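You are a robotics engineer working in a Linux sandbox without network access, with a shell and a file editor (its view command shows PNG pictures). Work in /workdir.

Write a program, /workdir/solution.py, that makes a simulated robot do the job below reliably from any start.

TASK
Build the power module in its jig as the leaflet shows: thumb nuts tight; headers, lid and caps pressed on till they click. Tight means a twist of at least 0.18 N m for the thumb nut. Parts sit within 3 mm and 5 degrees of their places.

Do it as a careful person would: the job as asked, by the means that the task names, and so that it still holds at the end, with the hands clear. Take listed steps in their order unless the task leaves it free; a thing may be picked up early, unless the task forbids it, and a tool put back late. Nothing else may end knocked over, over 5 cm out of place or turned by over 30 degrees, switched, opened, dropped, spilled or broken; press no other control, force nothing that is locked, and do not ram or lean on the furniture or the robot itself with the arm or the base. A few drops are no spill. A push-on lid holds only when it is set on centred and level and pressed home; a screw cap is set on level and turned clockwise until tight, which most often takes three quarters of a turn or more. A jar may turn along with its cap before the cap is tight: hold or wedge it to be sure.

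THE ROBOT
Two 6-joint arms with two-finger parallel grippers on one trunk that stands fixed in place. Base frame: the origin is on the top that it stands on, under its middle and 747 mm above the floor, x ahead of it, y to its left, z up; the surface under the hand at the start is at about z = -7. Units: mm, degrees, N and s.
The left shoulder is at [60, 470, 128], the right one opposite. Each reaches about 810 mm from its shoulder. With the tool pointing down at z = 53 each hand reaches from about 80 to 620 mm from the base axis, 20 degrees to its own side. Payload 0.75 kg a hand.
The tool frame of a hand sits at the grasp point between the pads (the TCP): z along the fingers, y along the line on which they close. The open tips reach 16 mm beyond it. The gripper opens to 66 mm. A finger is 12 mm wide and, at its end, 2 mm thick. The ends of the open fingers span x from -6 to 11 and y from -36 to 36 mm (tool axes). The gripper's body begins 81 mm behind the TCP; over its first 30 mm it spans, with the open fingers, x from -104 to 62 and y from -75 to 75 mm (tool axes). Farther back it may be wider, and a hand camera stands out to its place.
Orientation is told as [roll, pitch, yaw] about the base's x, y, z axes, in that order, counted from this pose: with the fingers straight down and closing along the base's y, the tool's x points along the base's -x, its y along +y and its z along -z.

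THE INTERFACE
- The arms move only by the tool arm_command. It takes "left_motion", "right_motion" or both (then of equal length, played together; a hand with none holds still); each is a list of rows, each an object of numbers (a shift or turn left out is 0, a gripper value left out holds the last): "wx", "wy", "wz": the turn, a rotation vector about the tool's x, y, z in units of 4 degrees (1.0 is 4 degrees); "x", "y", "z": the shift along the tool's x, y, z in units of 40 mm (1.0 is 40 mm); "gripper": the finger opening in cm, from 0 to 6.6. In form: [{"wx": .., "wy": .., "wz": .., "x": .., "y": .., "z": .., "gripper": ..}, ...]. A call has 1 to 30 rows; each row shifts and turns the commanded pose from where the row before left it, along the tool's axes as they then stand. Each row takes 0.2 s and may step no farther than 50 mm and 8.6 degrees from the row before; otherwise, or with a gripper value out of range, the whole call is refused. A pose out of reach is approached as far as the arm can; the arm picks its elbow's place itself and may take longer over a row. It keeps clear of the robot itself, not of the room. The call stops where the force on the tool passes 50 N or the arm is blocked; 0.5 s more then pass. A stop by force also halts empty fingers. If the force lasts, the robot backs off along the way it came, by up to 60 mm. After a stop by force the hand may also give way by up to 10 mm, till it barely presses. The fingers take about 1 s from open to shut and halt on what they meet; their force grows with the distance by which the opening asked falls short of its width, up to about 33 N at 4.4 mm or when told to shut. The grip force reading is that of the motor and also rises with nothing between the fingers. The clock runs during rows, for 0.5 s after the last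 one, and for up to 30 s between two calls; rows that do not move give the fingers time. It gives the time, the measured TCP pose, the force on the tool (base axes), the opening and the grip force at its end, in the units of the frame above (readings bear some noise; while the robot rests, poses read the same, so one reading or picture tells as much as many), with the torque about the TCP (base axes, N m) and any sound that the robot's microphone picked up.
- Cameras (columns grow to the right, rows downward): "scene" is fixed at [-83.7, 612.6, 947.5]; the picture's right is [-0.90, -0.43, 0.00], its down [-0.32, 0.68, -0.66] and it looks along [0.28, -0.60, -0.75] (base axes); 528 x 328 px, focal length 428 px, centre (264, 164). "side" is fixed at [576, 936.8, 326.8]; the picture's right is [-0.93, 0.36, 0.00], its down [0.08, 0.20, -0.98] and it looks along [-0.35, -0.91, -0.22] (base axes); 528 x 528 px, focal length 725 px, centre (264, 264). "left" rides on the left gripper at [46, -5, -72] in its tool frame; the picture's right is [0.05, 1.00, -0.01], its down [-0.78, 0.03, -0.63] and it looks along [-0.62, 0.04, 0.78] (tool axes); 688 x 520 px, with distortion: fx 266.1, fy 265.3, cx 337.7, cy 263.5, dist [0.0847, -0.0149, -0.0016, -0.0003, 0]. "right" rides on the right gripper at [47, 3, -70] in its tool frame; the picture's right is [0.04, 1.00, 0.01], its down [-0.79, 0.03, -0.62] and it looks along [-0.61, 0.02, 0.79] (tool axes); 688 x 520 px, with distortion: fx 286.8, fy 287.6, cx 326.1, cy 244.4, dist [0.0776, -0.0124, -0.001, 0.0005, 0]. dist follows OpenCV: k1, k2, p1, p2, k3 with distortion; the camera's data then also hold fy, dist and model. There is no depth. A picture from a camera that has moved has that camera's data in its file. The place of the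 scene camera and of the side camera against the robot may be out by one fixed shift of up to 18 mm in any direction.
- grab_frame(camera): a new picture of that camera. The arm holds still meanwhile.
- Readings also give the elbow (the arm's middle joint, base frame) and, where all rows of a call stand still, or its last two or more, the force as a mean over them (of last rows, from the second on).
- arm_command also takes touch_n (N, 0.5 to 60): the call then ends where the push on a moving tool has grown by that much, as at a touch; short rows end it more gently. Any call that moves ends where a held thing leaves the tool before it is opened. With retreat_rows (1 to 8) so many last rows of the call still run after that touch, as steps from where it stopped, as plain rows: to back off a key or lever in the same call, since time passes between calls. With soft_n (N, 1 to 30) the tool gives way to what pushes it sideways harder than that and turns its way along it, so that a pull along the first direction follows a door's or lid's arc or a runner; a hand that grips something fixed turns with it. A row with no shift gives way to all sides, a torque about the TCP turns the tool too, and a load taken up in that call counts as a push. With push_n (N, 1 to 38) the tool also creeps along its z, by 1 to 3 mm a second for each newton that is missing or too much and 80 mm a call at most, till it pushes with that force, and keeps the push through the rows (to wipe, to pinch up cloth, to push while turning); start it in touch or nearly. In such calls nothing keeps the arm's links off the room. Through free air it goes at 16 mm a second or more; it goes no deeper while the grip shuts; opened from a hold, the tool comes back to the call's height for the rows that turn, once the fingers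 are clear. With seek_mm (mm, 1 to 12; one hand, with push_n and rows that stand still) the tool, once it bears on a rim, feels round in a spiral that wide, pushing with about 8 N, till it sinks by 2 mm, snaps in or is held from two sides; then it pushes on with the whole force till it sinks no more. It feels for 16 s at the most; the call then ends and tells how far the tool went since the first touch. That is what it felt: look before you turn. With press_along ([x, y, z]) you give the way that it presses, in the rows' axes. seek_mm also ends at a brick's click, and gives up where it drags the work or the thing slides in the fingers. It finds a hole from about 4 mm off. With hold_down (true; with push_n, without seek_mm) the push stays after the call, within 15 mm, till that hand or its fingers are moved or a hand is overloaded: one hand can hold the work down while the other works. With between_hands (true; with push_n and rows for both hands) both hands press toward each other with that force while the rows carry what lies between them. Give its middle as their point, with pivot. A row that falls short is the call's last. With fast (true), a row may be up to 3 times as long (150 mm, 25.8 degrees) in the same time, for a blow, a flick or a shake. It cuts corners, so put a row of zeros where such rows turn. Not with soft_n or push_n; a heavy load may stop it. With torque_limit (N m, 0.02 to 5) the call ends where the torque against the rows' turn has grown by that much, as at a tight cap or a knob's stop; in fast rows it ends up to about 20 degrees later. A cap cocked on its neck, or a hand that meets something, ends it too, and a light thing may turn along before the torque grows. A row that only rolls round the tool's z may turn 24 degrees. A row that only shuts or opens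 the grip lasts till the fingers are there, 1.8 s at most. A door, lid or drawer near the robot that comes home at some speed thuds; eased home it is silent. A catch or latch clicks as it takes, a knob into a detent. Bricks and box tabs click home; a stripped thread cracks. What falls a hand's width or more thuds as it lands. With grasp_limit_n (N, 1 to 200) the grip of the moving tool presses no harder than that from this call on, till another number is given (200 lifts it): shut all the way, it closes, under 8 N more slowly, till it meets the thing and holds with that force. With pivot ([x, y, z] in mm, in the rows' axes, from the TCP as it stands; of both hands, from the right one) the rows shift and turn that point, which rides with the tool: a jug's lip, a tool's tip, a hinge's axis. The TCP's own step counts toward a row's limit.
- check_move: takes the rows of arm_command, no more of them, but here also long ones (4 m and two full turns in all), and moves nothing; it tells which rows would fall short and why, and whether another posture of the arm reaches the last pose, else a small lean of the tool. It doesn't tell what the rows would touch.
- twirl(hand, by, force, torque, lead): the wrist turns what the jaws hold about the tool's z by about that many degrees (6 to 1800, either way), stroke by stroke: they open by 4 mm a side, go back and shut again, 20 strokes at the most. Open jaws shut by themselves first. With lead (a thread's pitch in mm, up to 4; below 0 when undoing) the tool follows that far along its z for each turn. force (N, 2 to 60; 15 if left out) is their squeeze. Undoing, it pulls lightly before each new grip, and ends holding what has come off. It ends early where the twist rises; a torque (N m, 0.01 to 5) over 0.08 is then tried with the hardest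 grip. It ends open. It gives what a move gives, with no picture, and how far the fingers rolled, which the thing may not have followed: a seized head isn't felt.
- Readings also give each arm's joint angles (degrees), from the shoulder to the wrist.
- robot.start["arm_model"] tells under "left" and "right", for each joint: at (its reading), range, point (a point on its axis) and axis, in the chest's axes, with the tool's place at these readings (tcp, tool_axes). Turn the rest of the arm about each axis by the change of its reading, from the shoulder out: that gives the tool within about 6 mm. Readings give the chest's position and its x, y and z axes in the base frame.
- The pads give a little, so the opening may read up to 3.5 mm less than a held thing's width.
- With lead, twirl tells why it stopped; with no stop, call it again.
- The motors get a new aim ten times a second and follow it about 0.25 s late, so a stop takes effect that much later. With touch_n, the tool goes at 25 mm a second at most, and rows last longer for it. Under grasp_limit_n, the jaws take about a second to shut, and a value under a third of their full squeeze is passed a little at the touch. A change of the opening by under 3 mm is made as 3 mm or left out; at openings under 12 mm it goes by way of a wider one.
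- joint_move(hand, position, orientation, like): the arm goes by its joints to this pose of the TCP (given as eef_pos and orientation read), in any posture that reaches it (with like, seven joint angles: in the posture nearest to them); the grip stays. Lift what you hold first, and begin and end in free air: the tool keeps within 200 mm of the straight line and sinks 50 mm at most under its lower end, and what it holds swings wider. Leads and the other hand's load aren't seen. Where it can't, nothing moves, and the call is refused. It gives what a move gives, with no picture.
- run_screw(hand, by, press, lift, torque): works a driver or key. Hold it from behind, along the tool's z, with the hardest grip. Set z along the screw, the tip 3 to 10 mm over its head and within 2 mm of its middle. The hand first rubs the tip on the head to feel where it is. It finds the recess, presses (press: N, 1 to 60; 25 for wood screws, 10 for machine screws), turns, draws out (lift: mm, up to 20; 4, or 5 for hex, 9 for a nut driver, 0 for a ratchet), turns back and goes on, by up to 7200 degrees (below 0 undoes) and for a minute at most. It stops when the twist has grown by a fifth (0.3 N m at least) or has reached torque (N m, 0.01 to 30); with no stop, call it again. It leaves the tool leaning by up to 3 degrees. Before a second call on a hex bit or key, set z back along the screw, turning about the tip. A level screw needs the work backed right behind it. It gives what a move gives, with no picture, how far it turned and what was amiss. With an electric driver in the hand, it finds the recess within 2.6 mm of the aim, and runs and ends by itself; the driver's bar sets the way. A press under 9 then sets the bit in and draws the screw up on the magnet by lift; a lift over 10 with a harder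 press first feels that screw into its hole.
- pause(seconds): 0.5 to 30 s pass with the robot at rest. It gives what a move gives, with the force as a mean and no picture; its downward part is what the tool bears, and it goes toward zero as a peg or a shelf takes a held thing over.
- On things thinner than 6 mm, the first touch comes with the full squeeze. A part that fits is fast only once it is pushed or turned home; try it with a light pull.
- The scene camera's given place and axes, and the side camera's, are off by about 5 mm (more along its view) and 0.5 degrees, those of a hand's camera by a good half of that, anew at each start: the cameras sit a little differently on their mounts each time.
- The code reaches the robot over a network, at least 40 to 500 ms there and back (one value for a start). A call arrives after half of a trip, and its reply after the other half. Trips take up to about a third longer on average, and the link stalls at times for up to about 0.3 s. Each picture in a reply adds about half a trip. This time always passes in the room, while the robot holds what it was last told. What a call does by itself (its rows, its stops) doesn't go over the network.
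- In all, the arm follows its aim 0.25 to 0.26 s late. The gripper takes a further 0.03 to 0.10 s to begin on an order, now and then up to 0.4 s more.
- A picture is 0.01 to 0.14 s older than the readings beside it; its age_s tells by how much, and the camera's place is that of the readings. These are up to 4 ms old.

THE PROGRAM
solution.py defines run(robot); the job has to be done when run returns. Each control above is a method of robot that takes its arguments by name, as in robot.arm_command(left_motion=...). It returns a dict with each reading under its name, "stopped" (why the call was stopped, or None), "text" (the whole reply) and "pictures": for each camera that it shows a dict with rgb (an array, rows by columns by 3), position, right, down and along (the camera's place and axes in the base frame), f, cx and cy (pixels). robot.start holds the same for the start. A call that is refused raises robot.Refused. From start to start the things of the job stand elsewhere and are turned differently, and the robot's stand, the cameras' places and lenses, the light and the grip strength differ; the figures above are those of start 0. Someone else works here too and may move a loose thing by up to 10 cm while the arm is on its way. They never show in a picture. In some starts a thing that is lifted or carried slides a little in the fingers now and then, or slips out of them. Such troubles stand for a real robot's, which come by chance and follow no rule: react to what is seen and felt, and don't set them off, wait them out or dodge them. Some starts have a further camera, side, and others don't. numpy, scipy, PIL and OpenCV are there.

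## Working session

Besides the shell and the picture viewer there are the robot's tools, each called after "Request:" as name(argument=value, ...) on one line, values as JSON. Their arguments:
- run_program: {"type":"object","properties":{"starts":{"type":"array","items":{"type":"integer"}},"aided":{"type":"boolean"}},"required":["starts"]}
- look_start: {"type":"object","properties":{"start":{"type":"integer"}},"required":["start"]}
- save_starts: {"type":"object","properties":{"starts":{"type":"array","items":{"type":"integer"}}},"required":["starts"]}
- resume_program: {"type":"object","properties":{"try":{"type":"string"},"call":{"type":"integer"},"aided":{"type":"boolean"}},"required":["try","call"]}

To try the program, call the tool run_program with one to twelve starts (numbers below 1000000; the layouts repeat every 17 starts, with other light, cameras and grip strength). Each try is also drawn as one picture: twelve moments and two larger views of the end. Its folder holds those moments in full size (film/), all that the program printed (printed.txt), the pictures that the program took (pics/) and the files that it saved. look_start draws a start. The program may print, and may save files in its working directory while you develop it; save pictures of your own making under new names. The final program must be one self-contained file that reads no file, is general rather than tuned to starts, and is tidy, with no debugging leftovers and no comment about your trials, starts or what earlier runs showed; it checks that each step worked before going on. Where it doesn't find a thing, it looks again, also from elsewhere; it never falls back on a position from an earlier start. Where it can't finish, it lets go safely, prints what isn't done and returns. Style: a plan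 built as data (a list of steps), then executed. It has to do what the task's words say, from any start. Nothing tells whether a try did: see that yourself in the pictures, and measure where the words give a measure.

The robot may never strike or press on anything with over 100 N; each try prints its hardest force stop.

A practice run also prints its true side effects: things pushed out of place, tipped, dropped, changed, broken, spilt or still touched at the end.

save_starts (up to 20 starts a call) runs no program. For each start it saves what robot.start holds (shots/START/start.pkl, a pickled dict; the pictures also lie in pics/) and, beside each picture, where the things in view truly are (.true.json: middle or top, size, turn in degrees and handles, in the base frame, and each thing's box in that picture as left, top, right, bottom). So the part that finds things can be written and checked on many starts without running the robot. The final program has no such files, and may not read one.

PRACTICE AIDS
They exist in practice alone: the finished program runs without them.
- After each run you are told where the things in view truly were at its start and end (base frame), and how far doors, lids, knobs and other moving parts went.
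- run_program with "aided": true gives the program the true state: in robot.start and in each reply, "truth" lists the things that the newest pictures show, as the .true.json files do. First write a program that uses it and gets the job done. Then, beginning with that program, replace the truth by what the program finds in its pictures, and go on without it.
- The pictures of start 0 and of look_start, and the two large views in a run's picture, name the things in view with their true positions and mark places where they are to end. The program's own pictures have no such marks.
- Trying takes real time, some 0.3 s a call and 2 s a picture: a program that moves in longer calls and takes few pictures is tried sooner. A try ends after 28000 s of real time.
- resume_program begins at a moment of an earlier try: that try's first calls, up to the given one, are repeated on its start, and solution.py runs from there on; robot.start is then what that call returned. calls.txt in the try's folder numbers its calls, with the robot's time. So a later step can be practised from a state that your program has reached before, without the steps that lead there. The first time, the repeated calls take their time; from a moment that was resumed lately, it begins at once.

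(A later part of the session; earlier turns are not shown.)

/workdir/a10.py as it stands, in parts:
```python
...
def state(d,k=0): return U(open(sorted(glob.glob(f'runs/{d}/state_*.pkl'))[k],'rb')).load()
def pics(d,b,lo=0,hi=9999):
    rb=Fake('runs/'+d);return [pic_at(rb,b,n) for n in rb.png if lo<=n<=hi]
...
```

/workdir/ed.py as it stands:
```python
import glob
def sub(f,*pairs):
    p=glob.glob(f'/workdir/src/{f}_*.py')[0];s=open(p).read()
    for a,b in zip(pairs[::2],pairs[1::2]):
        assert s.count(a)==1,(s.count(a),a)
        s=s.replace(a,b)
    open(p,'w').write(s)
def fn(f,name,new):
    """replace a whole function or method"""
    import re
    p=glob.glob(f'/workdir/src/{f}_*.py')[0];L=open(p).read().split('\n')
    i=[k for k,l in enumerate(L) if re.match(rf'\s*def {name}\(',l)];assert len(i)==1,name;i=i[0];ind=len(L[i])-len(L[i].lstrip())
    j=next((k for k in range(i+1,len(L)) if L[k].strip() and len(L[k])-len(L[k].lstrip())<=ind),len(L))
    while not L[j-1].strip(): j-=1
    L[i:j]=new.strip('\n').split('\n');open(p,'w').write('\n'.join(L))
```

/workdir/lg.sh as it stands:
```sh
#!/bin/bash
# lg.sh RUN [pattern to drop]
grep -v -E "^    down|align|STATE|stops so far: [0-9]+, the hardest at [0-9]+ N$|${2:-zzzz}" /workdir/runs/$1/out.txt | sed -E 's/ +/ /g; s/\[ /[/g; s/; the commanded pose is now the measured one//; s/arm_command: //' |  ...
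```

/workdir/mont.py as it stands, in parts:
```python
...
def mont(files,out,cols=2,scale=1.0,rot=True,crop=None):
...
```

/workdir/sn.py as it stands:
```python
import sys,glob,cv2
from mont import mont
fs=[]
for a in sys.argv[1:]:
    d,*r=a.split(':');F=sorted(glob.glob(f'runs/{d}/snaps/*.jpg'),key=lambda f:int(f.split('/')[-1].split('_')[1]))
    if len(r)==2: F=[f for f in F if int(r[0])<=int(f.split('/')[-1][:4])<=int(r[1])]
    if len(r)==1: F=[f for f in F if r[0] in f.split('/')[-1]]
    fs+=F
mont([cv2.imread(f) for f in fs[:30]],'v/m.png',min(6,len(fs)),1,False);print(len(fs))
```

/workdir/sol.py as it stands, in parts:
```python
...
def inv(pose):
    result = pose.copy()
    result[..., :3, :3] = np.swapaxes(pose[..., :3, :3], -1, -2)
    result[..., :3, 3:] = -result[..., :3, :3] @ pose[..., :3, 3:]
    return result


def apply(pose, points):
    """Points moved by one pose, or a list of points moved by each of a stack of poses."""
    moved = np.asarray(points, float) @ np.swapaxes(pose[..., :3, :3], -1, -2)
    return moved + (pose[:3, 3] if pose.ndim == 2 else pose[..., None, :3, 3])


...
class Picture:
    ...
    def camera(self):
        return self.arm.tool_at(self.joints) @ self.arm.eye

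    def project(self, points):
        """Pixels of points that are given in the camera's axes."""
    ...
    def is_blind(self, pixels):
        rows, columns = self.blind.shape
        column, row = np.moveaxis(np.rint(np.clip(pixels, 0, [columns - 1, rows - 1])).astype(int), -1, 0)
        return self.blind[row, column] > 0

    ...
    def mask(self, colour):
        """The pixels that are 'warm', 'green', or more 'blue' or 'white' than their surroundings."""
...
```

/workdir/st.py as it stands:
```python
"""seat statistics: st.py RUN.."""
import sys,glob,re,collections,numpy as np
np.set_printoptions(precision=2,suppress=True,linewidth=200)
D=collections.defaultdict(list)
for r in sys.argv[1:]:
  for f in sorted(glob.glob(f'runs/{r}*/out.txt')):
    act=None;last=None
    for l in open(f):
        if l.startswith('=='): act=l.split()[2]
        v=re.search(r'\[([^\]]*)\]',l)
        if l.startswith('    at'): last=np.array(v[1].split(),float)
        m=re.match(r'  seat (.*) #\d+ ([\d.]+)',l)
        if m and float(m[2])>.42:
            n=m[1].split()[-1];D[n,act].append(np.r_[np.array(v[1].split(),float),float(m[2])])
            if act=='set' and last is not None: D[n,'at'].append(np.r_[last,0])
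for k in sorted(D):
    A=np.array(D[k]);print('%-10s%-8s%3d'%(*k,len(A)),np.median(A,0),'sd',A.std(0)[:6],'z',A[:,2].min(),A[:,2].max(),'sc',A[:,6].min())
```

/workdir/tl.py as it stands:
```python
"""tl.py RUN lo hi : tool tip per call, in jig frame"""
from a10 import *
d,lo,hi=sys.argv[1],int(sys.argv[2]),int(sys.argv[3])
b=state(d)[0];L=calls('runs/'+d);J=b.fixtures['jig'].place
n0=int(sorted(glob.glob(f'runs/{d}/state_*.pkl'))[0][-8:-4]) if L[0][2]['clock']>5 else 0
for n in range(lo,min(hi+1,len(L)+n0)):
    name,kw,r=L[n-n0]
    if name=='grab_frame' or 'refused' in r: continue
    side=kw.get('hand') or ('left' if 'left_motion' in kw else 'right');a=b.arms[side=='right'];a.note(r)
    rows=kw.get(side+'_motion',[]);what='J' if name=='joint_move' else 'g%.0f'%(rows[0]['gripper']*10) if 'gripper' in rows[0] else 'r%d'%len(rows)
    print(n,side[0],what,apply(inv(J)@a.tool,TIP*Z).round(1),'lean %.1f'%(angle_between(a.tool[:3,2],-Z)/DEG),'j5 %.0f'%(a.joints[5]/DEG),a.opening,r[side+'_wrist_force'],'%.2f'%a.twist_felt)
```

Request:
run_program(starts=[17,18,7,8,9,10,11,12,13,14,15,16])

```text
start 17: the program ran to its end; ended at 1710 s after 1240 calls; force stops 0; side effects: none; picture: runs/019_start17/film.png
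truly, at the start (base frame, mm): copper base plate middle [313.0, 196.0, 8.0], turned -92.0 degrees; module housing middle [199.0, 226.0, 7.0], turned 132.0 degrees; chip substrate middle [437.0, -349.0, 10.0], turned 180.0 degrees; chip substrate middle [300.0, -266.0, 16.0], turned -151.0 degrees; chip substrate middle [195.0, -455.0, 13.0], turned -126.0 degrees; thumb nut middle [427.0, -471.0, 5.0], turned -18.0 degrees; thumb nut middle [386.0, -217.0, 5.0], turned -141.0 degrees; blue signal header middle [40.0, -145.0, -4.0], turned 38.0 degrees; green signal header middle [306.0, -328.0, 2.0], turned 152.0 degrees; yellow signal header middle [0.0, -193.0, -4.0], turned 30.0 degrees; module lid middle [448.0, 82.0, 4.0], turned -96.0 degrees; terminal cap middle [59.0, -305.0, -1.0], turned -160.0 degrees; terminal cap middle [163.0, -97.0, -1.0], turned -75.0 degrees; terminal cap middle [75.0, -53.0, -1.0], turned -23.0 degrees; leaflet middle [573.0, -106.0, 125.0], turned -102.0 degrees
truly, at the end (base frame, mm): copper base plate middle [253.0, -71.0, 18.0], turned 76.0 degrees; module housing middle [253.0, -71.0, 28.0], turned -105.0 degrees; chip substrate middle [260.0, -73.0, 38.0], turned -105.0 degrees; chip substrate middle [268.0, -41.0, 38.0], turned -105.0 degrees; chip substrate middle [252.0, -105.0, 38.0], turned -105.0 degrees; thumb nut middle [237.0, -137.0, 42.0], turned 46.0 degrees; thumb nut middle [271.0, -5.0, 42.0], turned -45.0 degrees; blue signal header middle [243.0, -35.0, 40.0], turned -104.0 degrees; green signal header middle [235.0, -67.0, 40.0], turned -105.0 degrees; yellow signal header middle [226.0, -98.0, 40.0], turned 76.0 degrees; module lid middle [259.0, -73.0, 36.0], turned -105.0 degrees; terminal cap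 middle [259.0, -107.0, 52.0], turned -89.0 degrees; terminal cap middle [275.0, -43.0, 52.0], turned 37.0 degrees; terminal cap middle [267.0, -75.0, 52.0], turned -145.0 degrees
RES bgy missing ['housing'] scale 0.955
RES #539 tighten the nut the right arm stopped: stopped (right hand): the held thing left the tool; the commanded p
RES #587 set in the nut the nut is not where it was
REFUSED joint_move it found no way there; nothing moved
REFUSED joint_move it found no way there; nothing moved
REFUSED joint_move it found no way there; nothing moved
RES done #1240 1710.4 cpu 58

start 18: the program ran to its end; ended at 1466 s after 952 calls; force stops 0; side effects: none; picture: runs/019_start18/film.png
truly, at the start (base frame, mm): copper base plate middle [166.0, 255.0, 8.0], turned -83.0 degrees; module housing middle [294.0, 347.0, 8.0], turned -144.0 degrees; chip substrate middle [377.0, -435.0, 11.0], turned -149.0 degrees; chip substrate middle [204.0, -160.0, 14.0], turned 20.0 degrees; chip substrate middle [546.0, -315.0, 11.0], turned -78.0 degrees; thumb nut middle [339.0, -60.0, 6.0], turned 117.0 degrees; thumb nut middle [68.0, -174.0, 6.0], turned 81.0 degrees; blue signal header middle [427.0, -44.0, -4.0], turned 68.0 degrees; green signal header middle [430.0, -440.0, -4.0], turned 52.0 degrees; yellow signal header middle [220.0, -257.0, 2.0], turned -107.0 degrees; module lid middle [391.0, 71.0, 0.0], turned -174.0 degrees; terminal cap middle [465.0, -309.0, 0.0], turned 158.0 degrees; terminal cap middle [354.0, -251.0, 6.0], turned -26.0 degrees; terminal cap middle [31.0, -296.0, 0.0], turned 52.0 degrees; leaflet middle [567.0, 5.0, 125.0], turned -88.0 degrees
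truly, at the end (base frame, mm): copper base plate middle [229.0, -16.0, 19.0], turned -87.0 degrees; module housing middle [229.0, -16.0, 29.0], turned -88.0 degrees; chip substrate middle [238.0, -50.0, 40.0], turned -88.0 degrees; chip substrate middle [236.0, -15.0, 40.0], turned -88.0 degrees; thumb nut middle [226.0, 56.0, 45.0], turned -125.0 degrees; thumb nut middle [232.0, -87.0, 45.0], turned -150.0 degrees; blue signal header middle [207.0, 17.0, 42.0], turned -87.0 degrees; green signal header middle [209.0, -17.0, 42.0], turned -86.0 degrees; yellow signal header middle [210.0, -51.0, 42.0], turned 93.0 degrees; module lid middle [235.0, -16.0, 38.0], turned -87.0 degrees; terminal cap middle [245.0, -50.0, 55.0], turned 41.0 degrees; terminal cap middle [242.0, 19.0, 55.0], turned -48.0 degrees; terminal cap middle [244.0, -15.0, 55.0], turned 42.0 degrees
RES bgy missing [] scale 0.997
RES #740 set in the lid the lid is not where it was
RES done #952 1466.1 cpu 48

start 7: the program ran to its end; ended at 1706 s after 905 calls; force stops 0; side effects: none; picture: runs/019_start7/film.png
truly, at the start (base frame, mm): copper base plate middle [209.0, 337.0, 11.0], turned -85.0 degrees; module housing middle [296.0, 280.0, 14.0], turned -79.0 degrees; chip substrate middle [362.0, 110.0, 12.0], turned -98.0 degrees; chip substrate middle [278.0, -189.0, 18.0], turned 52.0 degrees; chip substrate middle [265.0, -253.0, 18.0], turned 174.0 degrees; thumb nut middle [446.0, -130.0, 13.0], turned -76.0 degrees; thumb nut middle [390.0, -17.0, 7.0], turned 94.0 degrees; blue signal header middle [203.0, 31.0, -1.0], turned 118.0 degrees; green signal header middle [285.0, -87.0, -1.0], turned 149.0 degrees; yellow signal header middle [336.0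, -370.0, -1.0], turned 142.0 degrees; module lid middle [363.0, 424.0, 8.0], turned -156.0 degrees; terminal cap middle [573.0, -105.0, 2.0], turned 162.0 degrees; terminal cap middle [217.0, -35.0, 2.0], turned -64.0 degrees; terminal cap middle [415.0, -229.0, 7.0], turned -178.0 degrees; leaflet middle [585.0, 136.0, 128.0], turned -84.0 degrees
truly, at the end (base frame, mm): copper base plate middle [281.0, 67.0, 20.0], turned -83.0 degrees; module housing middle [282.0, 67.0, 30.0], turned -83.0 degrees; chip substrate middle [284.0, 100.0, 40.0], turned -83.0 degrees; chip substrate middle [288.0, 68.0, 40.0], turned -83.0 degrees; chip substrate middle [292.0, 36.0, 40.0], turned -83.0 degrees; thumb nut middle [290.0, 0.0, 44.0], turned 105.0 degrees; thumb nut middle [274.0, 135.0, 44.0], turned -91.0 degrees; blue signal header middle [259.0, 97.0, 42.0], turned 98.0 degrees; green signal header middle [263.0, 65.0, 42.0], turned 97.0 degrees; yellow signal header middle [267.0, 33.0, 42.0], turned 97.0 degrees; module lid middle [288.0, 68.0, 38.0], turned -83.0 degrees; terminal cap middle [299.0, 37.0, 54.0], turned -142.0 degrees; terminal cap middle [292.0, 101.0, 54.0], turned 58.0 degrees; terminal cap middle [296.0, 69.0, 54.0], turned -107.0 degrees; leaflet middle [585.0, 136.0, 128.0], turned -84.0 degrees
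RES bgy missing [] scale 0.943
RES done #905 1705.5 cpu 45

start 8: the program ran to its end; ended at 193 s after 146 calls; force stops 0; side effects: none; picture: runs/019_start8/film.png
truly, at the start (base frame, mm): copper base plate middle [287.0, 339.0, 15.0], turned -96.0 degrees; module housing middle [448.0, 405.0, 15.0], turned -53.0 degrees; chip substrate middle [367.0, -36.0, 17.0], turned 70.0 degrees; chip substrate middle [292.0, -307.0, 23.0], turned -90.0 degrees; chip substrate middle [536.0, -197.0, 17.0], turned 9.0 degrees; thumb nut middle [384.0, -226.0, 18.0], turned 46.0 degrees; thumb nut middle [374.0, 68.0, 12.0], turned 98.0 degrees; green signal header middle [255.0, -382.0, 3.0], turned -138.0 degrees; yellow signal header middle [145.0, -227.0, 3.0], turned 119.0 degrees; module lid middle [258.0, 183.0, 14.0], turned 82.0 degrees; terminal cap middle [370.0, 15.0, 6.0], turned 51.0 degrees; terminal cap middle [437.0, -41.0, 6.0], turned 153.0 degrees; terminal cap middle [167.0, 30.0, 6.0], turned -145.0 degrees; leaflet middle [594.0, 76.0, 131.0], turned -95.0 degrees
truly, at the end (base frame, mm): copper base plate middle [287.0, 339.0, 15.0], turned -96.0 degrees; module housing middle [448.0, 405.0, 15.0], turned -53.0 degrees; chip substrate middle [367.0, -36.0, 17.0], turned 70.0 degrees; chip substrate middle [292.0, -307.0, 23.0], turned -90.0 degrees; chip substrate middle [536.0, -197.0, 17.0], turned 9.0 degrees; thumb nut middle [384.0, -226.0, 18.0], turned 46.0 degrees; thumb nut middle [374.0, 68.0, 12.0], turned 98.0 degrees; blue signal header middle [210.0, -395.0, 3.0], turned 169.0 degrees; yellow signal header middle [145.0, -227.0, 3.0], turned 119.0 degrees; module lid middle [258.0, 183.0,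 14.0], turned 82.0 degrees; terminal cap middle [370.0, 15.0, 6.0], turned 51.0 degrees; terminal cap middle [437.0, -41.0, 6.0], turned 153.0 degrees; terminal cap middle [167.0, 30.0, 6.0], turned -145.0 degrees
RES #30 get ready the jig was not found
RES #59 get ready the jig was not found
RES #88 get ready the jig was not found
RES #117 get ready the jig was not found
RES #146 get ready the jig was not found
RES gave up at 0 "get ready" went wrong time and again

start 9: the program ran to its end; ended at 1116 s after 761 calls; force stops 0; side effects: none; picture: runs/019_start9/film.png
truly, at the start (base frame, mm): copper base plate middle [191.0, 296.0, 7.0], turned -69.0 degrees; module housing middle [416.0, -7.0, -1.0], turned -107.0 degrees; chip substrate middle [329.0, -297.0, 15.0], turned -171.0 degrees; chip substrate middle [260.0, -196.0, 15.0], turned -36.0 degrees; chip substrate middle [325.0, -232.0, 15.0], turned 62.0 degrees; thumb nut middle [407.0, 121.0, 4.0], turned 49.0 degrees; thumb nut middle [248.0, -332.0, 10.0], turned 72.0 degrees; blue signal header middle [477.0, -108.0, -5.0], turned -3.0 degrees; green signal header middle [519.0, -179.0, -5.0], turned 163.0 degrees; yellow signal header middle [136.0, -244.0, -5.0], turned -32.0 degrees; module lid middle [116.0, 88.0, -1.0], turned 153.0 degrees; terminal cap middle [213.0, -190.0, 0.0], turned -76.0 degrees; terminal cap middle [411.0, -284.0, 4.0], turned -22.0 degrees; terminal cap middle [445.0, -320.0, 4.0], turned -21.0 degrees
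truly, at the end (base frame, mm): copper base plate middle [274.0, 24.0, 17.0], turned -83.0 degrees; module housing middle [274.0, 24.0, 27.0], turned -83.0 degrees; chip substrate middle [285.0, -7.0, 37.0], turned -83.0 degrees; chip substrate middle [277.0, 58.0, 37.0], turned -83.0 degrees; chip substrate middle [281.0, 25.0, 37.0], turned -83.0 degrees; thumb nut middle [266.0, 92.0, 41.0], turned 48.0 degrees; thumb nut middle [282.0, -44.0, 41.0], turned -136.0 degrees; blue signal header middle [251.0, 55.0, 39.0], turned 97.0 degrees; green signal header middle [255.0, 22.0, 39.0], turned -83.0 degrees; yellow signal header middle [259.0, -11.0, 39.0], turned -83.0 degrees; module lid middle [283.0, 26.0, 36.0], turned -83.0 degrees; terminal cap middle [213.0, -190.0, 0.0], turned -76.0 degrees; terminal cap middle [411.0, -284.0, 4.0], turned -22.0 degrees; terminal cap middle [445.0, -320.0, 4.0], turned -21.0 degrees; leaflet middle [579.0, 111.0, 124.0], turned -82.0 degrees
RES bgy missing [] scale 0.952
RES #708 set in the lid the lid is not where it was
RES #746 set in the lid the lid does not sit right
RES #751 set in the lid there is no way to take the lid
RES #756 set in the lid there is no way to take the lid
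RES #761 set in the lid there is no way to take the lid
RES gave up at 15 "set in the lid" went wrong time and again

start 10: the program ran to its end; ended at 1077 s after 606 calls; force stops 0; side effects: none; picture: runs/019_start10/film.png
truly, at the start (base frame, mm): copper base plate middle [321.0, 318.0, 13.0], turned -96.0 degrees; module housing middle [233.0, 277.0, 9.0], turned -98.0 degrees; chip substrate middle [391.0, -228.0, 19.0], turned -50.0 degrees; chip substrate middle [122.0, -13.0, 14.0], turned 34.0 degrees; chip substrate middle [228.0, -373.0, 14.0], turned 26.0 degrees; thumb nut middle [230.0, -200.0, 15.0], turned -86.0 degrees; thumb nut middle [531.0, -304.0, 9.0], turned 150.0 degrees; blue signal header middle [473.0, -76.0, 0.0], turned -118.0 degrees; green signal header middle [358.0, -372.0, 0.0], turned -105.0 degrees; yellow signal header middle [231.0, -142.0, 6.0], turned 25.0 degrees; module lid middle [415.0, 58.0, 4.0], turned 61.0 degrees; terminal cap middle [153.0, -117.0, 3.0], turned 177.0 degrees; terminal cap middle [414.0, -63.0, 3.0], turned 132.0 degrees; terminal cap middle [525.0, -255.0, 3.0], turned -15.0 degrees; leaflet middle [623.0, 15.0, 129.0], turned -100.0 degrees
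truly, at the end (base frame, mm): copper base plate middle [286.0, 54.0, 22.0], turned -99.0 degrees; module housing middle [286.0, 54.0, 31.0], turned -99.0 degrees; chip substrate middle [292.0, 53.0, 41.0], turned -99.0 degrees; chip substrate middle [297.0, 84.0, 41.0], turned -99.0 degrees; chip substrate middle [287.0, 21.0, 41.0], turned -99.0 degrees; thumb nut middle [296.0, 120.0, 45.0], turned -85.0 degrees; thumb nut middle [276.0, -12.0, 45.0], turned 176.0 degrees; blue signal header middle [272.0, 88.0, 43.0], turned 81.0 degrees; green signal header middle [268.0, 57.0, 44.0], turned 81.0 degrees; yellow signal header middle [231.0, -142.0, 6.0], turned 25.0 degrees; module lid middle [415.0, 58.0, 4.0], turned 61.0 degrees; terminal cap middle [153.0, -117.0, 3.0], turned 177.0 degrees; terminal cap middle [414.0, -63.0, 3.0], turned 132.0 degrees; terminal cap middle [525.0, -255.0, 3.0], turned -15.0 degrees
RES bgy missing [] scale 0.928
RES #595 set in the green header the right arm has no free way
RES #598 set in the green header the right arm has no free way
RES #601 set in the green header the right arm has no free way
RES #604 set in the green header the right arm has no free way
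RES #606 set in the green header a pose is out of the right arm's reach
RES gave up at 11 "set in the green header" went wrong time and again

start 11: the program ran to its end; ended at 1409 s after 923 calls; force stops 0; side effects: none; picture: runs/019_start11/film.png
truly, at the start (base frame, mm): copper base plate middle [84.0, 260.0, 10.0], turned -68.0 degrees; module housing middle [21.0, 187.0, 5.0], turned 126.0 degrees; chip substrate middle [328.0, -45.0, 12.0], turned 4.0 degrees; chip substrate middle [141.0, -131.0, 12.0], turned -119.0 degrees; chip substrate middle [389.0, -210.0, 18.0], turned -76.0 degrees; thumb nut middle [69.0, -183.0, 7.0], turned 17.0 degrees; thumb nut middle [308.0, 131.0, 7.0], turned 29.0 degrees; blue signal header middle [141.0, -262.0, -2.0], turned 44.0 degrees; yellow signal header middle [330.0, -343.0, 3.0], turned -133.0 degrees; green signal header middle [100.0, -268.0, -2.0], turned -5.0 degrees; module lid middle [324.0, 22.0, 2.0], turned 18.0 degrees; terminal cap middle [354.0, -94.0, 1.0], turned 21.0 degrees; terminal cap middle [311.0, -124.0, 1.0], turned 46.0 degrees; terminal cap middle [387.0, -49.0, 1.0], turned 13.0 degrees; leaflet middle [500.0, 50.0, 127.0], turned -79.0 degrees
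truly, at the end (base frame, mm): copper base plate middle [183.0, 6.0, 20.0], turned -77.0 degrees; module housing middle [183.0, 6.0, 29.0], turned -77.0 degrees; chip substrate middle [183.0, 39.0, 39.0], turned -77.0 degrees; chip substrate middle [190.0, 7.0, 39.0], turned -77.0 degrees; chip substrate middle [197.0, -24.0, 39.0], turned -77.0 degrees; thumb nut middle [198.0, -61.0, 44.0], turned 38.0 degrees; thumb nut middle [168.0, 72.0, 44.0], turned -127.0 degrees; blue signal header middle [157.0, 33.0, 42.0], turned -76.0 degrees; yellow signal header middle [165.0, 2.0, 42.0], turned -76.0 degrees; green signal header middle [172.0, -30.0, 42.0], turned 103.0 degrees; module lid middle [189.0, 7.0, 38.0], turned -76.0 degrees; terminal cap middle [197.0, 9.0, 54.0], turned -27.0 degrees; terminal cap middle [190.0, 41.0, 54.0], turned 11.0 degrees; terminal cap middle [204.0, -22.0, 54.0], turned -60.0 degrees
RES byg missing [] scale 0.951
RES done #923 1408.7 cpu 40

start 12: the program ran to its end; ended at 1508 s after 930 calls; force stops 0; side effects: none; picture: runs/019_start12/film.png
truly, at the start (base frame, mm): copper base plate middle [220.0, 260.0, 9.0], turned -75.0 degrees; module housing middle [280.0, 131.0, 5.0], turned -173.0 degrees; chip substrate middle [233.0, -414.0, 12.0], turned -22.0 degrees; chip substrate middle [413.0, -6.0, 12.0], turned -39.0 degrees; chip substrate middle [389.0, -290.0, 17.0], turned 21.0 degrees; thumb nut middle [522.0, -412.0, 6.0], turned 114.0 degrees; thumb nut middle [297.0, -405.0, 6.0], turned 62.0 degrees; blue signal header middle [208.0, -55.0, -3.0], turned -61.0 degrees; green signal header middle [282.0, -317.0, 3.0], turned -138.0 degrees; yellow signal header middle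 [482.0, -18.0, -3.0], turned -174.0 degrees; module lid middle [449.0, 340.0, 4.0], turned -40.0 degrees; terminal cap middle [476.0, 39.0, 0.0], turned 23.0 degrees; terminal cap middle [213.0, -1.0, 0.0], turned -13.0 degrees; terminal cap middle [379.0, -240.0, 6.0], turned 22.0 degrees; leaflet middle [611.0, 1.0, 126.0], turned -81.0 degrees
truly, at the end (base frame, mm): copper base plate middle [306.0, -16.0, 20.0], turned -80.0 degrees; module housing middle [306.0, -16.0, 30.0], turned -80.0 degrees; chip substrate middle [319.0, -49.0, 40.0], turned -80.0 degrees; chip substrate middle [307.0, 18.0, 40.0], turned -80.0 degrees; chip substrate middle [312.0, -16.0, 40.0], turned -80.0 degrees; thumb nut middle [318.0, -86.0, 45.0], turned 140.0 degrees; thumb nut middle [294.0, 54.0, 45.0], turned 68.0 degrees; blue signal header middle [280.0, 14.0, 43.0], turned 99.0 degrees; green signal header middle [286.0, -20.0, 43.0], turned 101.0 degrees; yellow signal header middle [292.0, -53.0, 43.0], turned 100.0 degrees; module lid middle [312.0, -15.0, 38.0], turned -80.0 degrees; terminal cap middle [320.0, -14.0, 55.0], turned -38.0 degrees; terminal cap middle [315.0, 20.0, 55.0], turned 129.0 degrees; terminal cap middle [326.0, -47.0, 55.0], turned 116.0 degrees
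RES bgy missing [] scale 0.988
RES #272 set in the nut the right arm stopped: stopped in row 6 (right hand): the held thing left the tool; the co
RES #500 set in the blue header the blue header is not where it was
RES done #930 1507.8 cpu 45

start 13: the program ran to its end; ended at 1005 s after 629 calls; force stops 0; side effects: none; picture: runs/019_start13/film.png
truly, at the start (base frame, mm): copper base plate middle [247.0, 354.0, 11.0], turned -101.0 degrees; module housing middle [332.0, 164.0, 6.0], turned -102.0 degrees; chip substrate middle [198.0, -124.0, 19.0], turned -35.0 degrees; chip substrate middle [271.0, -315.0, 17.0], turned -72.0 degrees; chip substrate middle [54.0, -162.0, 13.0], turned 85.0 degrees; thumb nut middle [404.0, 19.0, 8.0], turned -108.0 degrees; thumb nut middle [217.0, -213.0, 14.0], turned -57.0 degrees; blue signal header middle [370.0, -287.0, 5.0], turned -47.0 degrees; green signal header middle [340.0, -166.0, 5.0], turned 73.0 degrees; yellow signal header middle [347.0, -92.0, 5.0], turned 152.0 degrees; module lid middle [402.0, 419.0, 7.0], turned 71.0 degrees; terminal cap middle [162.0, -159.0, 8.0], turned 176.0 degrees; terminal cap middle [440.0, -181.0, 2.0], turned -119.0 degrees; terminal cap middle [106.0, -110.0, 2.0], turned 5.0 degrees; leaflet middle [572.0, 56.0, 128.0], turned -90.0 degrees
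truly, at the end (base frame, mm): copper base plate middle [241.0, 81.0, 22.0], turned -93.0 degrees; module housing middle [241.0, 80.0, 32.0], turned -93.0 degrees; chip substrate middle [249.0, 114.0, 42.0], turned -93.0 degrees; chip substrate middle [246.0, 46.0, 42.0], turned -94.0 degrees; chip substrate middle [247.0, 80.0, 42.0], turned -93.0 degrees; thumb nut middle [245.0, 152.0, 47.0], turned 86.0 degrees; thumb nut middle [237.0, 9.0, 47.0], turned 0.0 degrees; blue signal header middle [222.0, 115.0, 45.0], turned 87.0 degrees; green signal header middle [221.0, 81.0, 46.0], turned 85.0 degrees; yellow signal header middle [347.0, -92.0, 5.0], turned 152.0 degrees; module lid middle [402.0, 419.0, 7.0], turned 71.0 degrees; terminal cap middle [162.0, -159.0, 8.0], turned 176.0 degrees; terminal cap middle [440.0, -181.0, 2.0], turned -119.0 degrees; terminal cap middle [106.0, -110.0, 2.0], turned 5.0 degrees; leaflet middle [572.0, 56.0, 128.0], turned -90.0 degrees
RES bgy missing [] scale 0.998
RES #619 set in the green header the right arm has no free way
RES #622 set in the green header the right arm has no free way
RES #625 set in the green header the right arm has no free way
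RES #627 set in the green header a pose is out of the right arm's reach
RES #629 set in the green header a pose is out of the right arm's reach
RES gave up at 11 "set in the green header" went wrong time and again

start 14: the program ran to its end; ended at 1616 s after 909 calls; force stops 0; side effects: none; picture: runs/019_start14/film.png
truly, at the start (base frame, mm): copper base plate middle [308.0, 360.0, 15.0], turned -98.0 degrees; module housing middle [448.0, 369.0, 21.0], turned 151.0 degrees; chip substrate middle [225.0, 93.0, 17.0], turned -23.0 degrees; chip substrate middle [242.0, -73.0, 23.0], turned 103.0 degrees; chip substrate middle [530.0, -246.0, 17.0], turned -60.0 degrees; thumb nut middle [335.0, -153.0, 18.0], turned 105.0 degrees; thumb nut middle [118.0, -125.0, 12.0], turned -66.0 degrees; blue signal header middle [351.0, -104.0, 9.0], turned -125.0 degrees; green signal header middle [490.0, 83.0, 3.0], turned 33.0 degrees; yellow signal header middle [228.0, -365.0, 3.0], turned 92.0 degrees; module lid middle [407.0, 155.0, 8.0], turned -56.0 degrees; terminal cap middle [331.0, -276.0, 12.0], turned 99.0 degrees; terminal cap middle [200.0, -96.0, 12.0], turned -95.0 degrees; terminal cap middle [196.0, -143.0, 12.0], turned 149.0 degrees; leaflet middle [633.0, 103.0, 132.0], turned -95.0 degrees
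truly, at the end (base frame, mm): copper base plate middle [297.0, 89.0, 26.0], turned -98.0 degrees; module housing middle [297.0, 88.0, 36.0], turned -98.0 degrees; chip substrate middle [308.0, 121.0, 46.0], turned -98.0 degrees; chip substrate middle [303.0, 88.0, 46.0], turned -98.0 degrees; chip substrate middle [299.0, 53.0, 46.0], turned -98.0 degrees; thumb nut middle [307.0, 159.0, 51.0], turned 50.0 degrees; thumb nut middle [287.0, 18.0, 51.0], turned 133.0 degrees; blue signal header middle [282.0, 125.0, 49.0], turned 83.0 degrees; green signal header middle [277.0, 91.0, 49.0], turned 82.0 degrees; yellow signal header middle [273.0, 57.0, 49.0], turned 83.0 degrees; module lid middle [303.0, 87.0, 44.0], turned -98.0 degrees; terminal cap middle [307.0, 52.0, 61.0], turned 56.0 degrees; terminal cap middle [316.0, 120.0, 61.0], turned -24.0 degrees; terminal cap middle [311.0, 87.0, 61.0], turned -84.0 degrees
RES bgy missing [] scale 0.994
RES done #909 1615.9 cpu 39

start 15: the program ran to its end; ended at 1248 s after 870 calls; force stops 0; side effects: none; picture: runs/019_start15/film.png
truly, at the start (base frame, mm): copper base plate middle [176.0, 232.0, 15.0], turned -64.0 degrees; module housing middle [254.0, 337.0, 13.0], turned 5.0 degrees; chip substrate middle [397.0, -458.0, 18.0], turned -171.0 degrees; chip substrate middle [316.0, -303.0, 24.0], turned -141.0 degrees; chip substrate middle [395.0, -414.0, 21.0], turned -165.0 degrees; thumb nut middle [93.0, -135.0, 13.0], turned 155.0 degrees; thumb nut middle [399.0, -134.0, 13.0], turned -19.0 degrees; blue signal header middle [336.0, 15.0, 3.0], turned -68.0 degrees; green signal header middle [491.0, -341.0, 3.0], turned 13.0 degrees; yellow signal header middle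 [344.0, -141.0, 3.0], turned 159.0 degrees; module lid middle [271.0, 71.0, 12.0], turned 9.0 degrees; terminal cap middle [161.0, -181.0, 7.0], turned -67.0 degrees; terminal cap middle [377.0, -74.0, 7.0], turned -105.0 degrees; terminal cap middle [201.0, -171.0, 7.0], turned -16.0 degrees; leaflet middle [549.0, -23.0, 132.0], turned -88.0 degrees
truly, at the end (base frame, mm): copper base plate middle [253.0, -39.0, 26.0], turned -82.0 degrees; module housing middle [254.0, -40.0, 36.0], turned -81.0 degrees; chip substrate middle [265.0, -72.0, 46.0], turned -82.0 degrees; chip substrate middle [255.0, -6.0, 46.0], turned -82.0 degrees; chip substrate middle [261.0, -39.0, 46.0], turned -81.0 degrees; thumb nut middle [243.0, 31.0, 51.0], turned 53.0 degrees; thumb nut middle [264.0, -110.0, 51.0], turned 64.0 degrees; blue signal header middle [229.0, -9.0, 49.0], turned -81.0 degrees; green signal header middle [234.0, -43.0, 49.0], turned -81.0 degrees; yellow signal header middle [239.0, -77.0, 49.0], turned 99.0 degrees; module lid middle [271.0, 71.0, 12.0], turned 9.0 degrees; terminal cap middle [161.0, -181.0, 7.0], turned -67.0 degrees; terminal cap middle [377.0, -74.0, 7.0], turned -105.0 degrees; terminal cap middle [201.0, -171.0, 7.0], turned -16.0 degrees
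RES bgy missing ['lid'] scale 0.989
RES gave up at 15 no lid was found

start 16: the program ran to its end; ended at 1957 s after 1171 calls; force stops 0; side effects: none; picture: runs/019_start16/film.png
truly, at the start (base frame, mm): copper base plate middle [211.0, 394.0, 7.0], turned -74.0 degrees; module housing middle [470.0, 452.0, 2.0], turned 64.0 degrees; chip substrate middle [403.0, 71.0, 8.0], turned -45.0 degrees; chip substrate middle [550.0, -283.0, 8.0], turned -173.0 degrees; chip substrate middle [119.0, -129.0, 8.0], turned 173.0 degrees; thumb nut middle [322.0, -183.0, 9.0], turned -166.0 degrees; thumb nut middle [204.0, -304.0, 3.0], turned -79.0 degrees; blue signal header middle [372.0, -63.0, 0.0], turned 179.0 degrees; green signal header middle [539.0, -116.0, -5.0], turned 79.0 degrees; yellow signal header middle [364.0, 130.0, -5.0], turned 20.0 degrees; module lid middle [56.0, 153.0, -2.0], turned 69.0 degrees; terminal cap middle [165.0, 23.0, -2.0], turned 90.0 degrees; terminal cap middle [352.0, -122.0, 3.0], turned 135.0 degrees; terminal cap middle [285.0, -28.0, -2.0], turned 99.0 degrees; leaflet middle [599.0, 138.0, 124.0], turned -83.0 degrees
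truly, at the end (base frame, mm): copper base plate middle [283.0, 107.0, 16.0], turned 97.0 degrees; module housing middle [283.0, 107.0, 25.0], turned -83.0 degrees; chip substrate middle [285.0, 140.0, 35.0], turned -83.0 degrees; chip substrate middle [293.0, 76.0, 35.0], turned -83.0 degrees; chip substrate middle [290.0, 108.0, 35.0], turned -83.0 degrees; thumb nut middle [276.0, 174.0, 40.0], turned -47.0 degrees; thumb nut middle [291.0, 41.0, 40.0], turned 59.0 degrees; blue signal header middle [261.0, 137.0, 37.0], turned 98.0 degrees; green signal header middle [264.0, 105.0, 37.0], turned 97.0 degrees; yellow signal header middle [268.0, 73.0, 37.0], turned 97.0 degrees; module lid middle [289.0, 108.0, 33.0], turned -83.0 degrees; terminal cap middle [297.0, 109.0, 49.0], turned -153.0 degrees; terminal cap middle [301.0, 77.0, 49.0], turned 152.0 degrees; terminal cap middle [293.0, 141.0, 49.0], turned -91.0 degrees; leaflet middle [599.0, 138.0, 124.0], turned -83.0 degrees
RES bgy missing [] scale 0.930
RES #195 set in the plate the plate does not go into its seat
RES #310 set in the plate the plate does not go into its seat
RES done #1171 1956.8 cpu 44
```

```bash
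cd /workdir; sort -n /tmp/mem.txt | head -1; head -14 runs/019_start8/out.txt; ./lg.sh 019_start9 | sed -n '/== 15 /,$p' | head -28;  ./lg.sh 019_start10 | sed -n '/== 11 /,$p' | tail -18 | head -11; python3 sn.py 019_start9:730:751
```

```text
jig? [ 154.2  -217.97    5.  ] 0.2 28
jig? [ 154.2  -217.97    5.  ] 0.16 37
get ready: the jig was not found
RES #30 get ready the jig was not found
jig? [ 152.02 -218.6     5.  ] 0.24 16
jig? [ 152.02 -218.6     5.  ] 0.15 36
jig? [-50.87 -52.78   5.  ] 0.27 89
jig? [-50.87 -52.78   5.  ] 0.22 87
get ready: the jig was not found
RES #59 get ready the jig was not found
jig? [ 155.15 -217.41    5.  ] 0.22 28
jig? [ 155.15 -217.41    5.  ] 0.25 29
get ready: the jig was not found
RES #88 get ready the jig was not found
== 15 set in the lid (0, 6.2, 13.2)
 inspect lid #708 0.03 2 [-3.24 -4.48 -3.98 -1.11 -0.04 0.17]
set in the lid: the lid is not where it was
RES #708 set in the lid the lid is not where it was
 spot white [148.68 36.31 1.22] lid 0.83
 inspect lid #718 0.86 2 [0.08 0.1 0.01 0.55 0.09 0. ]
 grasp left 5.0 True leans [8, 8] [144.39 28.75 -1.49] [277.71 23.9 37.4 ]
 last look #721 0.81 [-0.31 0.12 -0.12 -0.65 0.46 0.03]
 gripped #726 38.4 of 39.5 23.0 [0.44 0.92 0.34 -0.14 0.08 -0.5 ]
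 in hand #729 0.89 197 [-0.17 -0.03 -0.23] [0.54 0.06 0.48]
 at #734 [0.88 -0.03 24.23 -0.3 -0.09 -0.06] [0.6, -0.6, 3.0]
 at #735 [0.61 0.06 19.72 -0.29 -0.09 -0.02] [1.6, -1.1, 2.5]
 at #736 [0.64 0.23 14.61 -0.27 -0.08 0.03] [2.0, -1.4, 3.0]
 at #737 [0.64 0.15 12.61 -0.26 -0.08 0.04] [2.0, 0.1, 9.8]
 at #738 [-0.58 1.01 8.27 -0.25 0.02 -0.02] wiggled
 seat lid #746 0.71 381 [-0.15 2.61 2.61 1.14 0.03 0.03]
set in the lid: the lid does not sit right
RES #746 set in the lid the lid does not sit right
 inspect lid #751 0.73 2 [-0.36 -0.2 -1.02 -0.86 0.17 -0.07]
set in the lid: there is no way to take the lid
RES #751 set in the lid there is no way to take the lid
 inspect lid #756 0.74 2 [0.06 0.12 0.04 0.15 -0.13 0.04]
set in the lid: there is no way to take the lid
RES #756 set in the lid there is no way to take the lid
 inspect lid #761 0.79 2 [-0.07 -0.16 0.06 -0.03 -0.05 0.03]
set in the lid: there is no way to take the lid
RES #761 set in the lid there is no way to take the lid
RES gave up at 15 "set in the lid" went wrong time and again
 ends [np.float64(7.350805258562754), 1.2]
 grasp right 13.0 True leans [38, 53] [355.35 -370.5 0.35] [263.49 58.32 31.97]
 last look #575 0.82 [-0.36 0.11 0.1 0.54 -0. 0.8 ]
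 gripped #580 15.7 of 16.8 24.7 [0.08 1.3 0.16 -0.23 0.08 -0.88]
 in hand #583 0.68 47 [0.18 0.12 0.14] [-0.05 -0.06 0.2 ]
 at #590 [-0.55 -0.63 4.92 -0.1 0.93 0.47] [0.7, 3.0, 5.1]
 at #591 [-0.6 -0.68 0.75 -0.2 0.86 0.45] [-0.5, 2.8, 2.9]
set in the green header: the right arm has no free way
RES #595 set in the green header the right arm has no free way
set in the green header: the right arm has no free way
RES #598 set in the green header the right arm has no free way
4sort: cannot read: /tmp/mem.txt: No such file or directory
```

View /workdir/v/m.png

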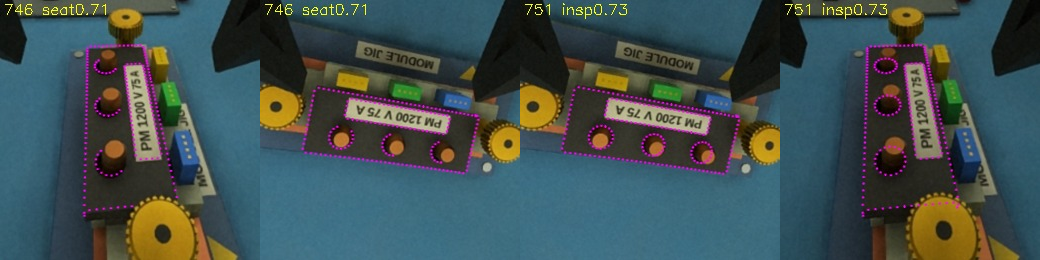

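```bash
cd /workdir && ./lg.sh 019_start16 | sed -n '/== 0 /,/== 1 /p' | grep -v wiggle | awk 'NR<22 || NR>66' | cut -c1-100; ./lg.sh 019_start17 | grep -B4 -A8 "left the tool" | head -16;  python3 tl.py 019_start17 530 541 | sed -E 's/ +/ /g'; python3 - <<'EOF'
from a10 import *
F=sorted(glob.glob('runs/019_start8/pics/*.png'));ims=[cv2.imread(f) for f in F if '/000_' not in f][2:10:6]
b=state('019_start15')[0];x=np.array([271,71,15.]);P=pics('019_start15',b,0,90);P=sorted([p for p in P if not p.is_blind(p.project(apply(inv(p.camera),x)))],key=lambda p:np.linalg.norm(p.camera[:3,3]-x))
ims+=[P[0].rgb[...,::-1].copy(),np.maximum(P[1].rgb[...,::-1],P[1].mask('white')[...,None]*np.uint8([255,0,255]))]
mont(ims,'v/m.png',2,.8)
EOF
```

```text
== 0 set in the plate (0, 0, 0)
 inspect plate #91 0.94 2 [0.16 0.02 -1.01 0.5 -0.12 -0.03]
 grasp left 4.6 True leans [8, 8] [218.15 392.33 4.87] [286.92 104.33 12.9 ]
 last look #93 0.96 [-0.73 -0.37 -0.13 -0.54 0.29 -0.02]
 gripped #100 49.8 of 50.1 29.8 [0.34 -0.07 0.87 0.09 0.11 -0.01]
 in hand #103 0.91 79 [0.14 0.08 -0.25] [-0.31 -0.59 -0.09]
 at #108 [0.91 -0.92 18.26 -0. 0.04 0.17] [1.1, 0.2, 4.5]
 at #109 [0.85 -0.53 17.84 0.19 -0.17 0.2 ] [-0.2, 2.9, 13.1]
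 in hand #112 0.88 79 [0.17 0.06 -0.24] [-0.15 -0.47 0.03]
 at #119 [0.45 -0.12 18.46 0.04 0.1 0.17] [1.6, 1.3, 4.7]
 at #120 [0.52 0.06 14.16 0.05 0.11 0.2 ] [0.1, 1.8, 5.6]
 at #121 [0.03 0.08 7.16 0.08 0.13 0.35] [1.8, 0.8, 0.9]
 at #122 [0.36 -0.29 3.81 0.09 0.04 0.28] [-1.4, 1.9, 5.0]
 at #123 [0.35 -0.28 3.31 0.1 0.04 0.28] [-1.4, 5.3, 16.3]
 in hand #127 0.92 78 [-0.05 -0.04 0.44] [-0.08 -2.9 -0.03]
 at #136 [0.57 0.39 17.23 -0.2 0.15 0.07] [0.5, -0.4, 1.6]
 at #137 [0.27 0.27 11.83 -0.09 0.16 0.22] [1.4, -0.3, 0.9]
 at #138 [-0.32 0.17 6.83 -0.16 0.19 0.34] [0.6, 0.0, 0.8]
 at #139 [0.2 0.6 4.27 -0.15 0.1 0.36] [-0.9, 1.9, 5.8]
 at #140 [0.37 0.52 2.57 -0.15 0.1 0.38] [-1.5, 4.6, 14.7]
 in hand #144 0.9 79 [-0.25 -0.05 -0.15] [0.02 2.12 0.06]
 in hand #265 0.87 79 [-0.02 -0.08 0.06] [-0.01 2. -0.05]
 at #268 [0.61 -0.56 18.59 -0.09 -0.07 0.27] [1.3, 0.5, 4.3]
 at #269 [0.57 -0.37 14.29 0.02 -0.07 0.3 ] [0.5, 0.0, 4.5]
 at #270 [0.45 -0.19 10.7 0.03 -0.06 0.33] [1.4, 1.5, 9.2]
 at #271 [0.61 -0.09 4.45 0.06 -0.14 0.28] [1.2, 2.6, 4.4]
 at #272 [0.49 -0.22 3.09 0.16 -0.25 0.3 ] [-1.1, 3.0, 12.1]
 in hand #276 0.89 79 [-0.14 -0.01 0.33] [-0.24 -4.03 0.07]
 at #279 [-1.59 0.38 18.67 0.09 0.07 -0.13] [0.5, 0.6, 4.5]
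 at #280 [-1.59 0.38 18.47 0.09 0.07 -0.13] [-1.1, 4.4, 15.7]
 in hand #283 0.9 79 [-0.01 0.02 0.03] [-0.01 -0.46 -0.04]
 at #290 [0.89 -0.52 18.18 0.02 0.04 0.13] [0.5, 0.0, 4.6]
 at #291 [0.74 -0.09 11.84 0.06 0.16 0.17] [2.5, 0.4, 2.1]
 at #292 [0.37 -0.14 7.14 0.08 0.17 0.21] [1.4, -0.1, 2.4]
 at #293 [0.73 -0.22 3.65 -0. 0.19 0.22] [0.4, 2.0, 4.7]
 at #294 [0.73 -0.17 3.39 0.09 0.08 0.24] [-1.5, 4.2, 16.9]
 in hand #298 0.89 78 [-0.1 -0. 0.3] [-0.15 -3.01 -0.04]
 at #303 [0.55 -0.09 18.69 0.27 -0.13 0.06] [1.4, -0.2, 3.7]
 at #304 [0.86 -0.07 12.99 0.29 -0.11 0.2 ] [1.9, -0.2, 1.7]
 at #305 [0.62 0.35 7.52 0.31 -0.19 0.34] [1.2, 0.6, 1.6]
 at #306 [0.7 0.54 4.62 0.32 -0.18 0.46] [1.3, 0.1, 5.5]
 at #307 [0.69 0.61 3.36 0.32 -0.28 0.48] [-1.0, 4.2, 15.7]
set in the plate: the plate does not go into its seat
RES #310 set in the plate the plate does not go into its seat
 in hand #314 0.88 80 [-1.53 0.15 0.61] [0. -3.32 0.06]
 set down #317 [0.33 -0.29 -0.25 -0.08 -0.09 0.11]
 inspect plate #325 0.94 2 [0.92 0.16 0.16 0.13 0.1 0.07]
 grasp left 5.4 True leans [8, 8] [216.97 394.37 5.17] [286.92 104.33 12.9 ]
 last look #327 0.96 [-0.41 0.03 -0.54 -0.81 0.31 -0.05]
 gripped #332 49.8 of 50.1 29.9 [-0.09 -0.69 0.57 -0.15 0.39 0.3 ]
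 in hand #335 0.83 79 [0.28 0.5 0.63] [-0.2 -0.81 0.24]
 at #342 [0.45 -0.54 17.75 -0.06 -0.22 0.06] [2.1, 0.0, 3.2]
 at #343 [0.09 -0.23 11.97 -0.12 0. 0.08] [0.8, -0.2, 2.8]
 at #344 [0.24 -0.52 8.95 -0.03 -0.19 0.23] [1.4, 1.8, 4.9]
 at #345 [0.12 -0.47 7.55 -0.02 -0.19 0.24] [-0.7, 3.8, 13.0]
 in hand #349 0.78 79 [0.02 -0.05 0.16] [0.15 0.9 0.03]
 at #356 [0.01 -0.25 16.76 0.23 0.06 0. ] [0.5, -0.4, 1.6]
 at #357 [0.03 -0.46 11.56 0.25 0.08 0.04] [1.6, -0.5, 1.2]
 at #358 [0.31 -0.4 8.21 0.26 -0.01 0.07] [0.6, 1.5, 3.2]
 at #359 [0.12 -0.22 7.05 0.26 -0.11 0.08] [-0.1, 2.1, 12.2]
 in hand #363 0.78 79 [0.15 -0.02 0.07] [-0.06 0.26 -0.01]
 at #366 [0.27 1.04 20.2 -0.04 -0.48 0.07] [-1.5, 3.3, 5.5]
 in hand #369 0.86 79 [-0.17 -0.2 0.76] [0.02 0.3 -0.12]
 at #374 [-0.12 -0.2 16.58 0.19 0. -0.11] [1.7, 0.4, 0.9]
 at #375 [-0.47 -0.16 11.69 0.21 0.01 -0.07] [0.5, -1.1, 1.8]
 at #376 [-0.54 -0.15 6.09 0.24 0.03 -0.03] [0.9, -0.4, 1.5]
 at #377 [0.03 -0.26 3.49 0.24 0.04 0.09] [1.0, 0.8, 2.6]
 at #378 [0.33 -0.07 0.47 0.34 -0.16 0.13] [1.1, 1.9, 8.2]
 seat plate #386 0.93 244 [0.22 -0.03 -0.08 -0.13 0.09 0.26]
== 1 set in the housing (0, 0, 4)
 at #464 [-0.58 0.01 5.23 0.02 -0.03 0.09] [0.1, 0.3, 4.9]
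 seat nut #472 0.66 250 [1.3 0.28 4.9 0.49 -2.77 0. ]
== 3 tighten the nut (-72, 0, 10)
 twists #538 [0.12 0.08 0.15 0.15 0.13 0.2 0.3 0.24 0.21 0.22] 0.12
 #539 joint_move: stopped (right hand): the held thing left the tool
tighten the nut: the right arm stopped: stopped (right hand): the held thing left the tool
RES #539 tighten the nut the right arm stopped: stopped (right hand): the held thing left the tool; the commanded p
 #553 stopped in row 3 (right hand): the torque grew by the amount asked
 twists #564 [0.02 0.05 0.05 0.07 0.14 0.15 0.17 0.2 0.22 0.21] 0.12
 #570 stopped in row 3 (right hand): the torque grew by the amount asked
 twists #575 [0.05 0.28 0.39 0.39] 0.12
 tight after 2 0.28
 seat nut #583 0.63 246 [-0.54 -0.6 1.1 -0.89 1.65 0. ]
== 4 set in the nut (72, 0, 10)
 inspect nut #587 0.0 2 [-0.8 -2.78 1.9 -2.07 2.61 -0.06]
530 r r1 [-80.1 -8.7 50.9] lean 2.2 j5 131 16.2 [6.8, 23.9, 0.6] 0.20
531 r r1 [-80.6 -8.6 51.1] lean 2.3 j5 133 15.5 [2.2, 14.2, 0.2] 0.27
532 r r1 [-80.8 -8.4 51.3] lean 2.3 j5 134 15.1 [0.9, 10.7, 0.1] 0.27
533 r r1 [-81.2 -8.3 51.4] lean 2.4 j5 135 14.7 [2.3, 10.1, -1.2] 0.25
534 r r1 [-81.5 -8.5 51.4] lean 2.4 j5 136 14.7 [0.3, 10.6, 0.7] 0.31
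535 r r1 [-81.9 -8.4 51.4] lean 2.5 j5 138 14.3 [5.0, 16.5, 0.7] 0.41
536 r r1 [-82.6 -8.2 51.3] lean 2.6 j5 139 13.9 [5.9, 22.7, 0.6] 0.36
537 r r1 [-83. -7.8 51.3] lean 2.8 j5 140 13.2 [6.2, 22.2, 0.1] 0.32
538 r r1 [-83.1 -7.6 51.5] lean 2.8 j5 142 12.8 [8.3, 25.3, 0.3] 0.34
539 r J [-86.2 -9.9 52.9] lean 3.5 j5 141 0.0 [1.3, 0.4, 0.4] 0.06
540 r J [-86.3 -10.4 53.3] lean 3.5 j5 142 0.0 [-2.8, -5.1, -3.1] -0.01
541 r g10 [-87.2 -10.1 54.8] lean 3.6 j5 142 10.1 [-0.8, -1.3, -2.1] -0.03
```

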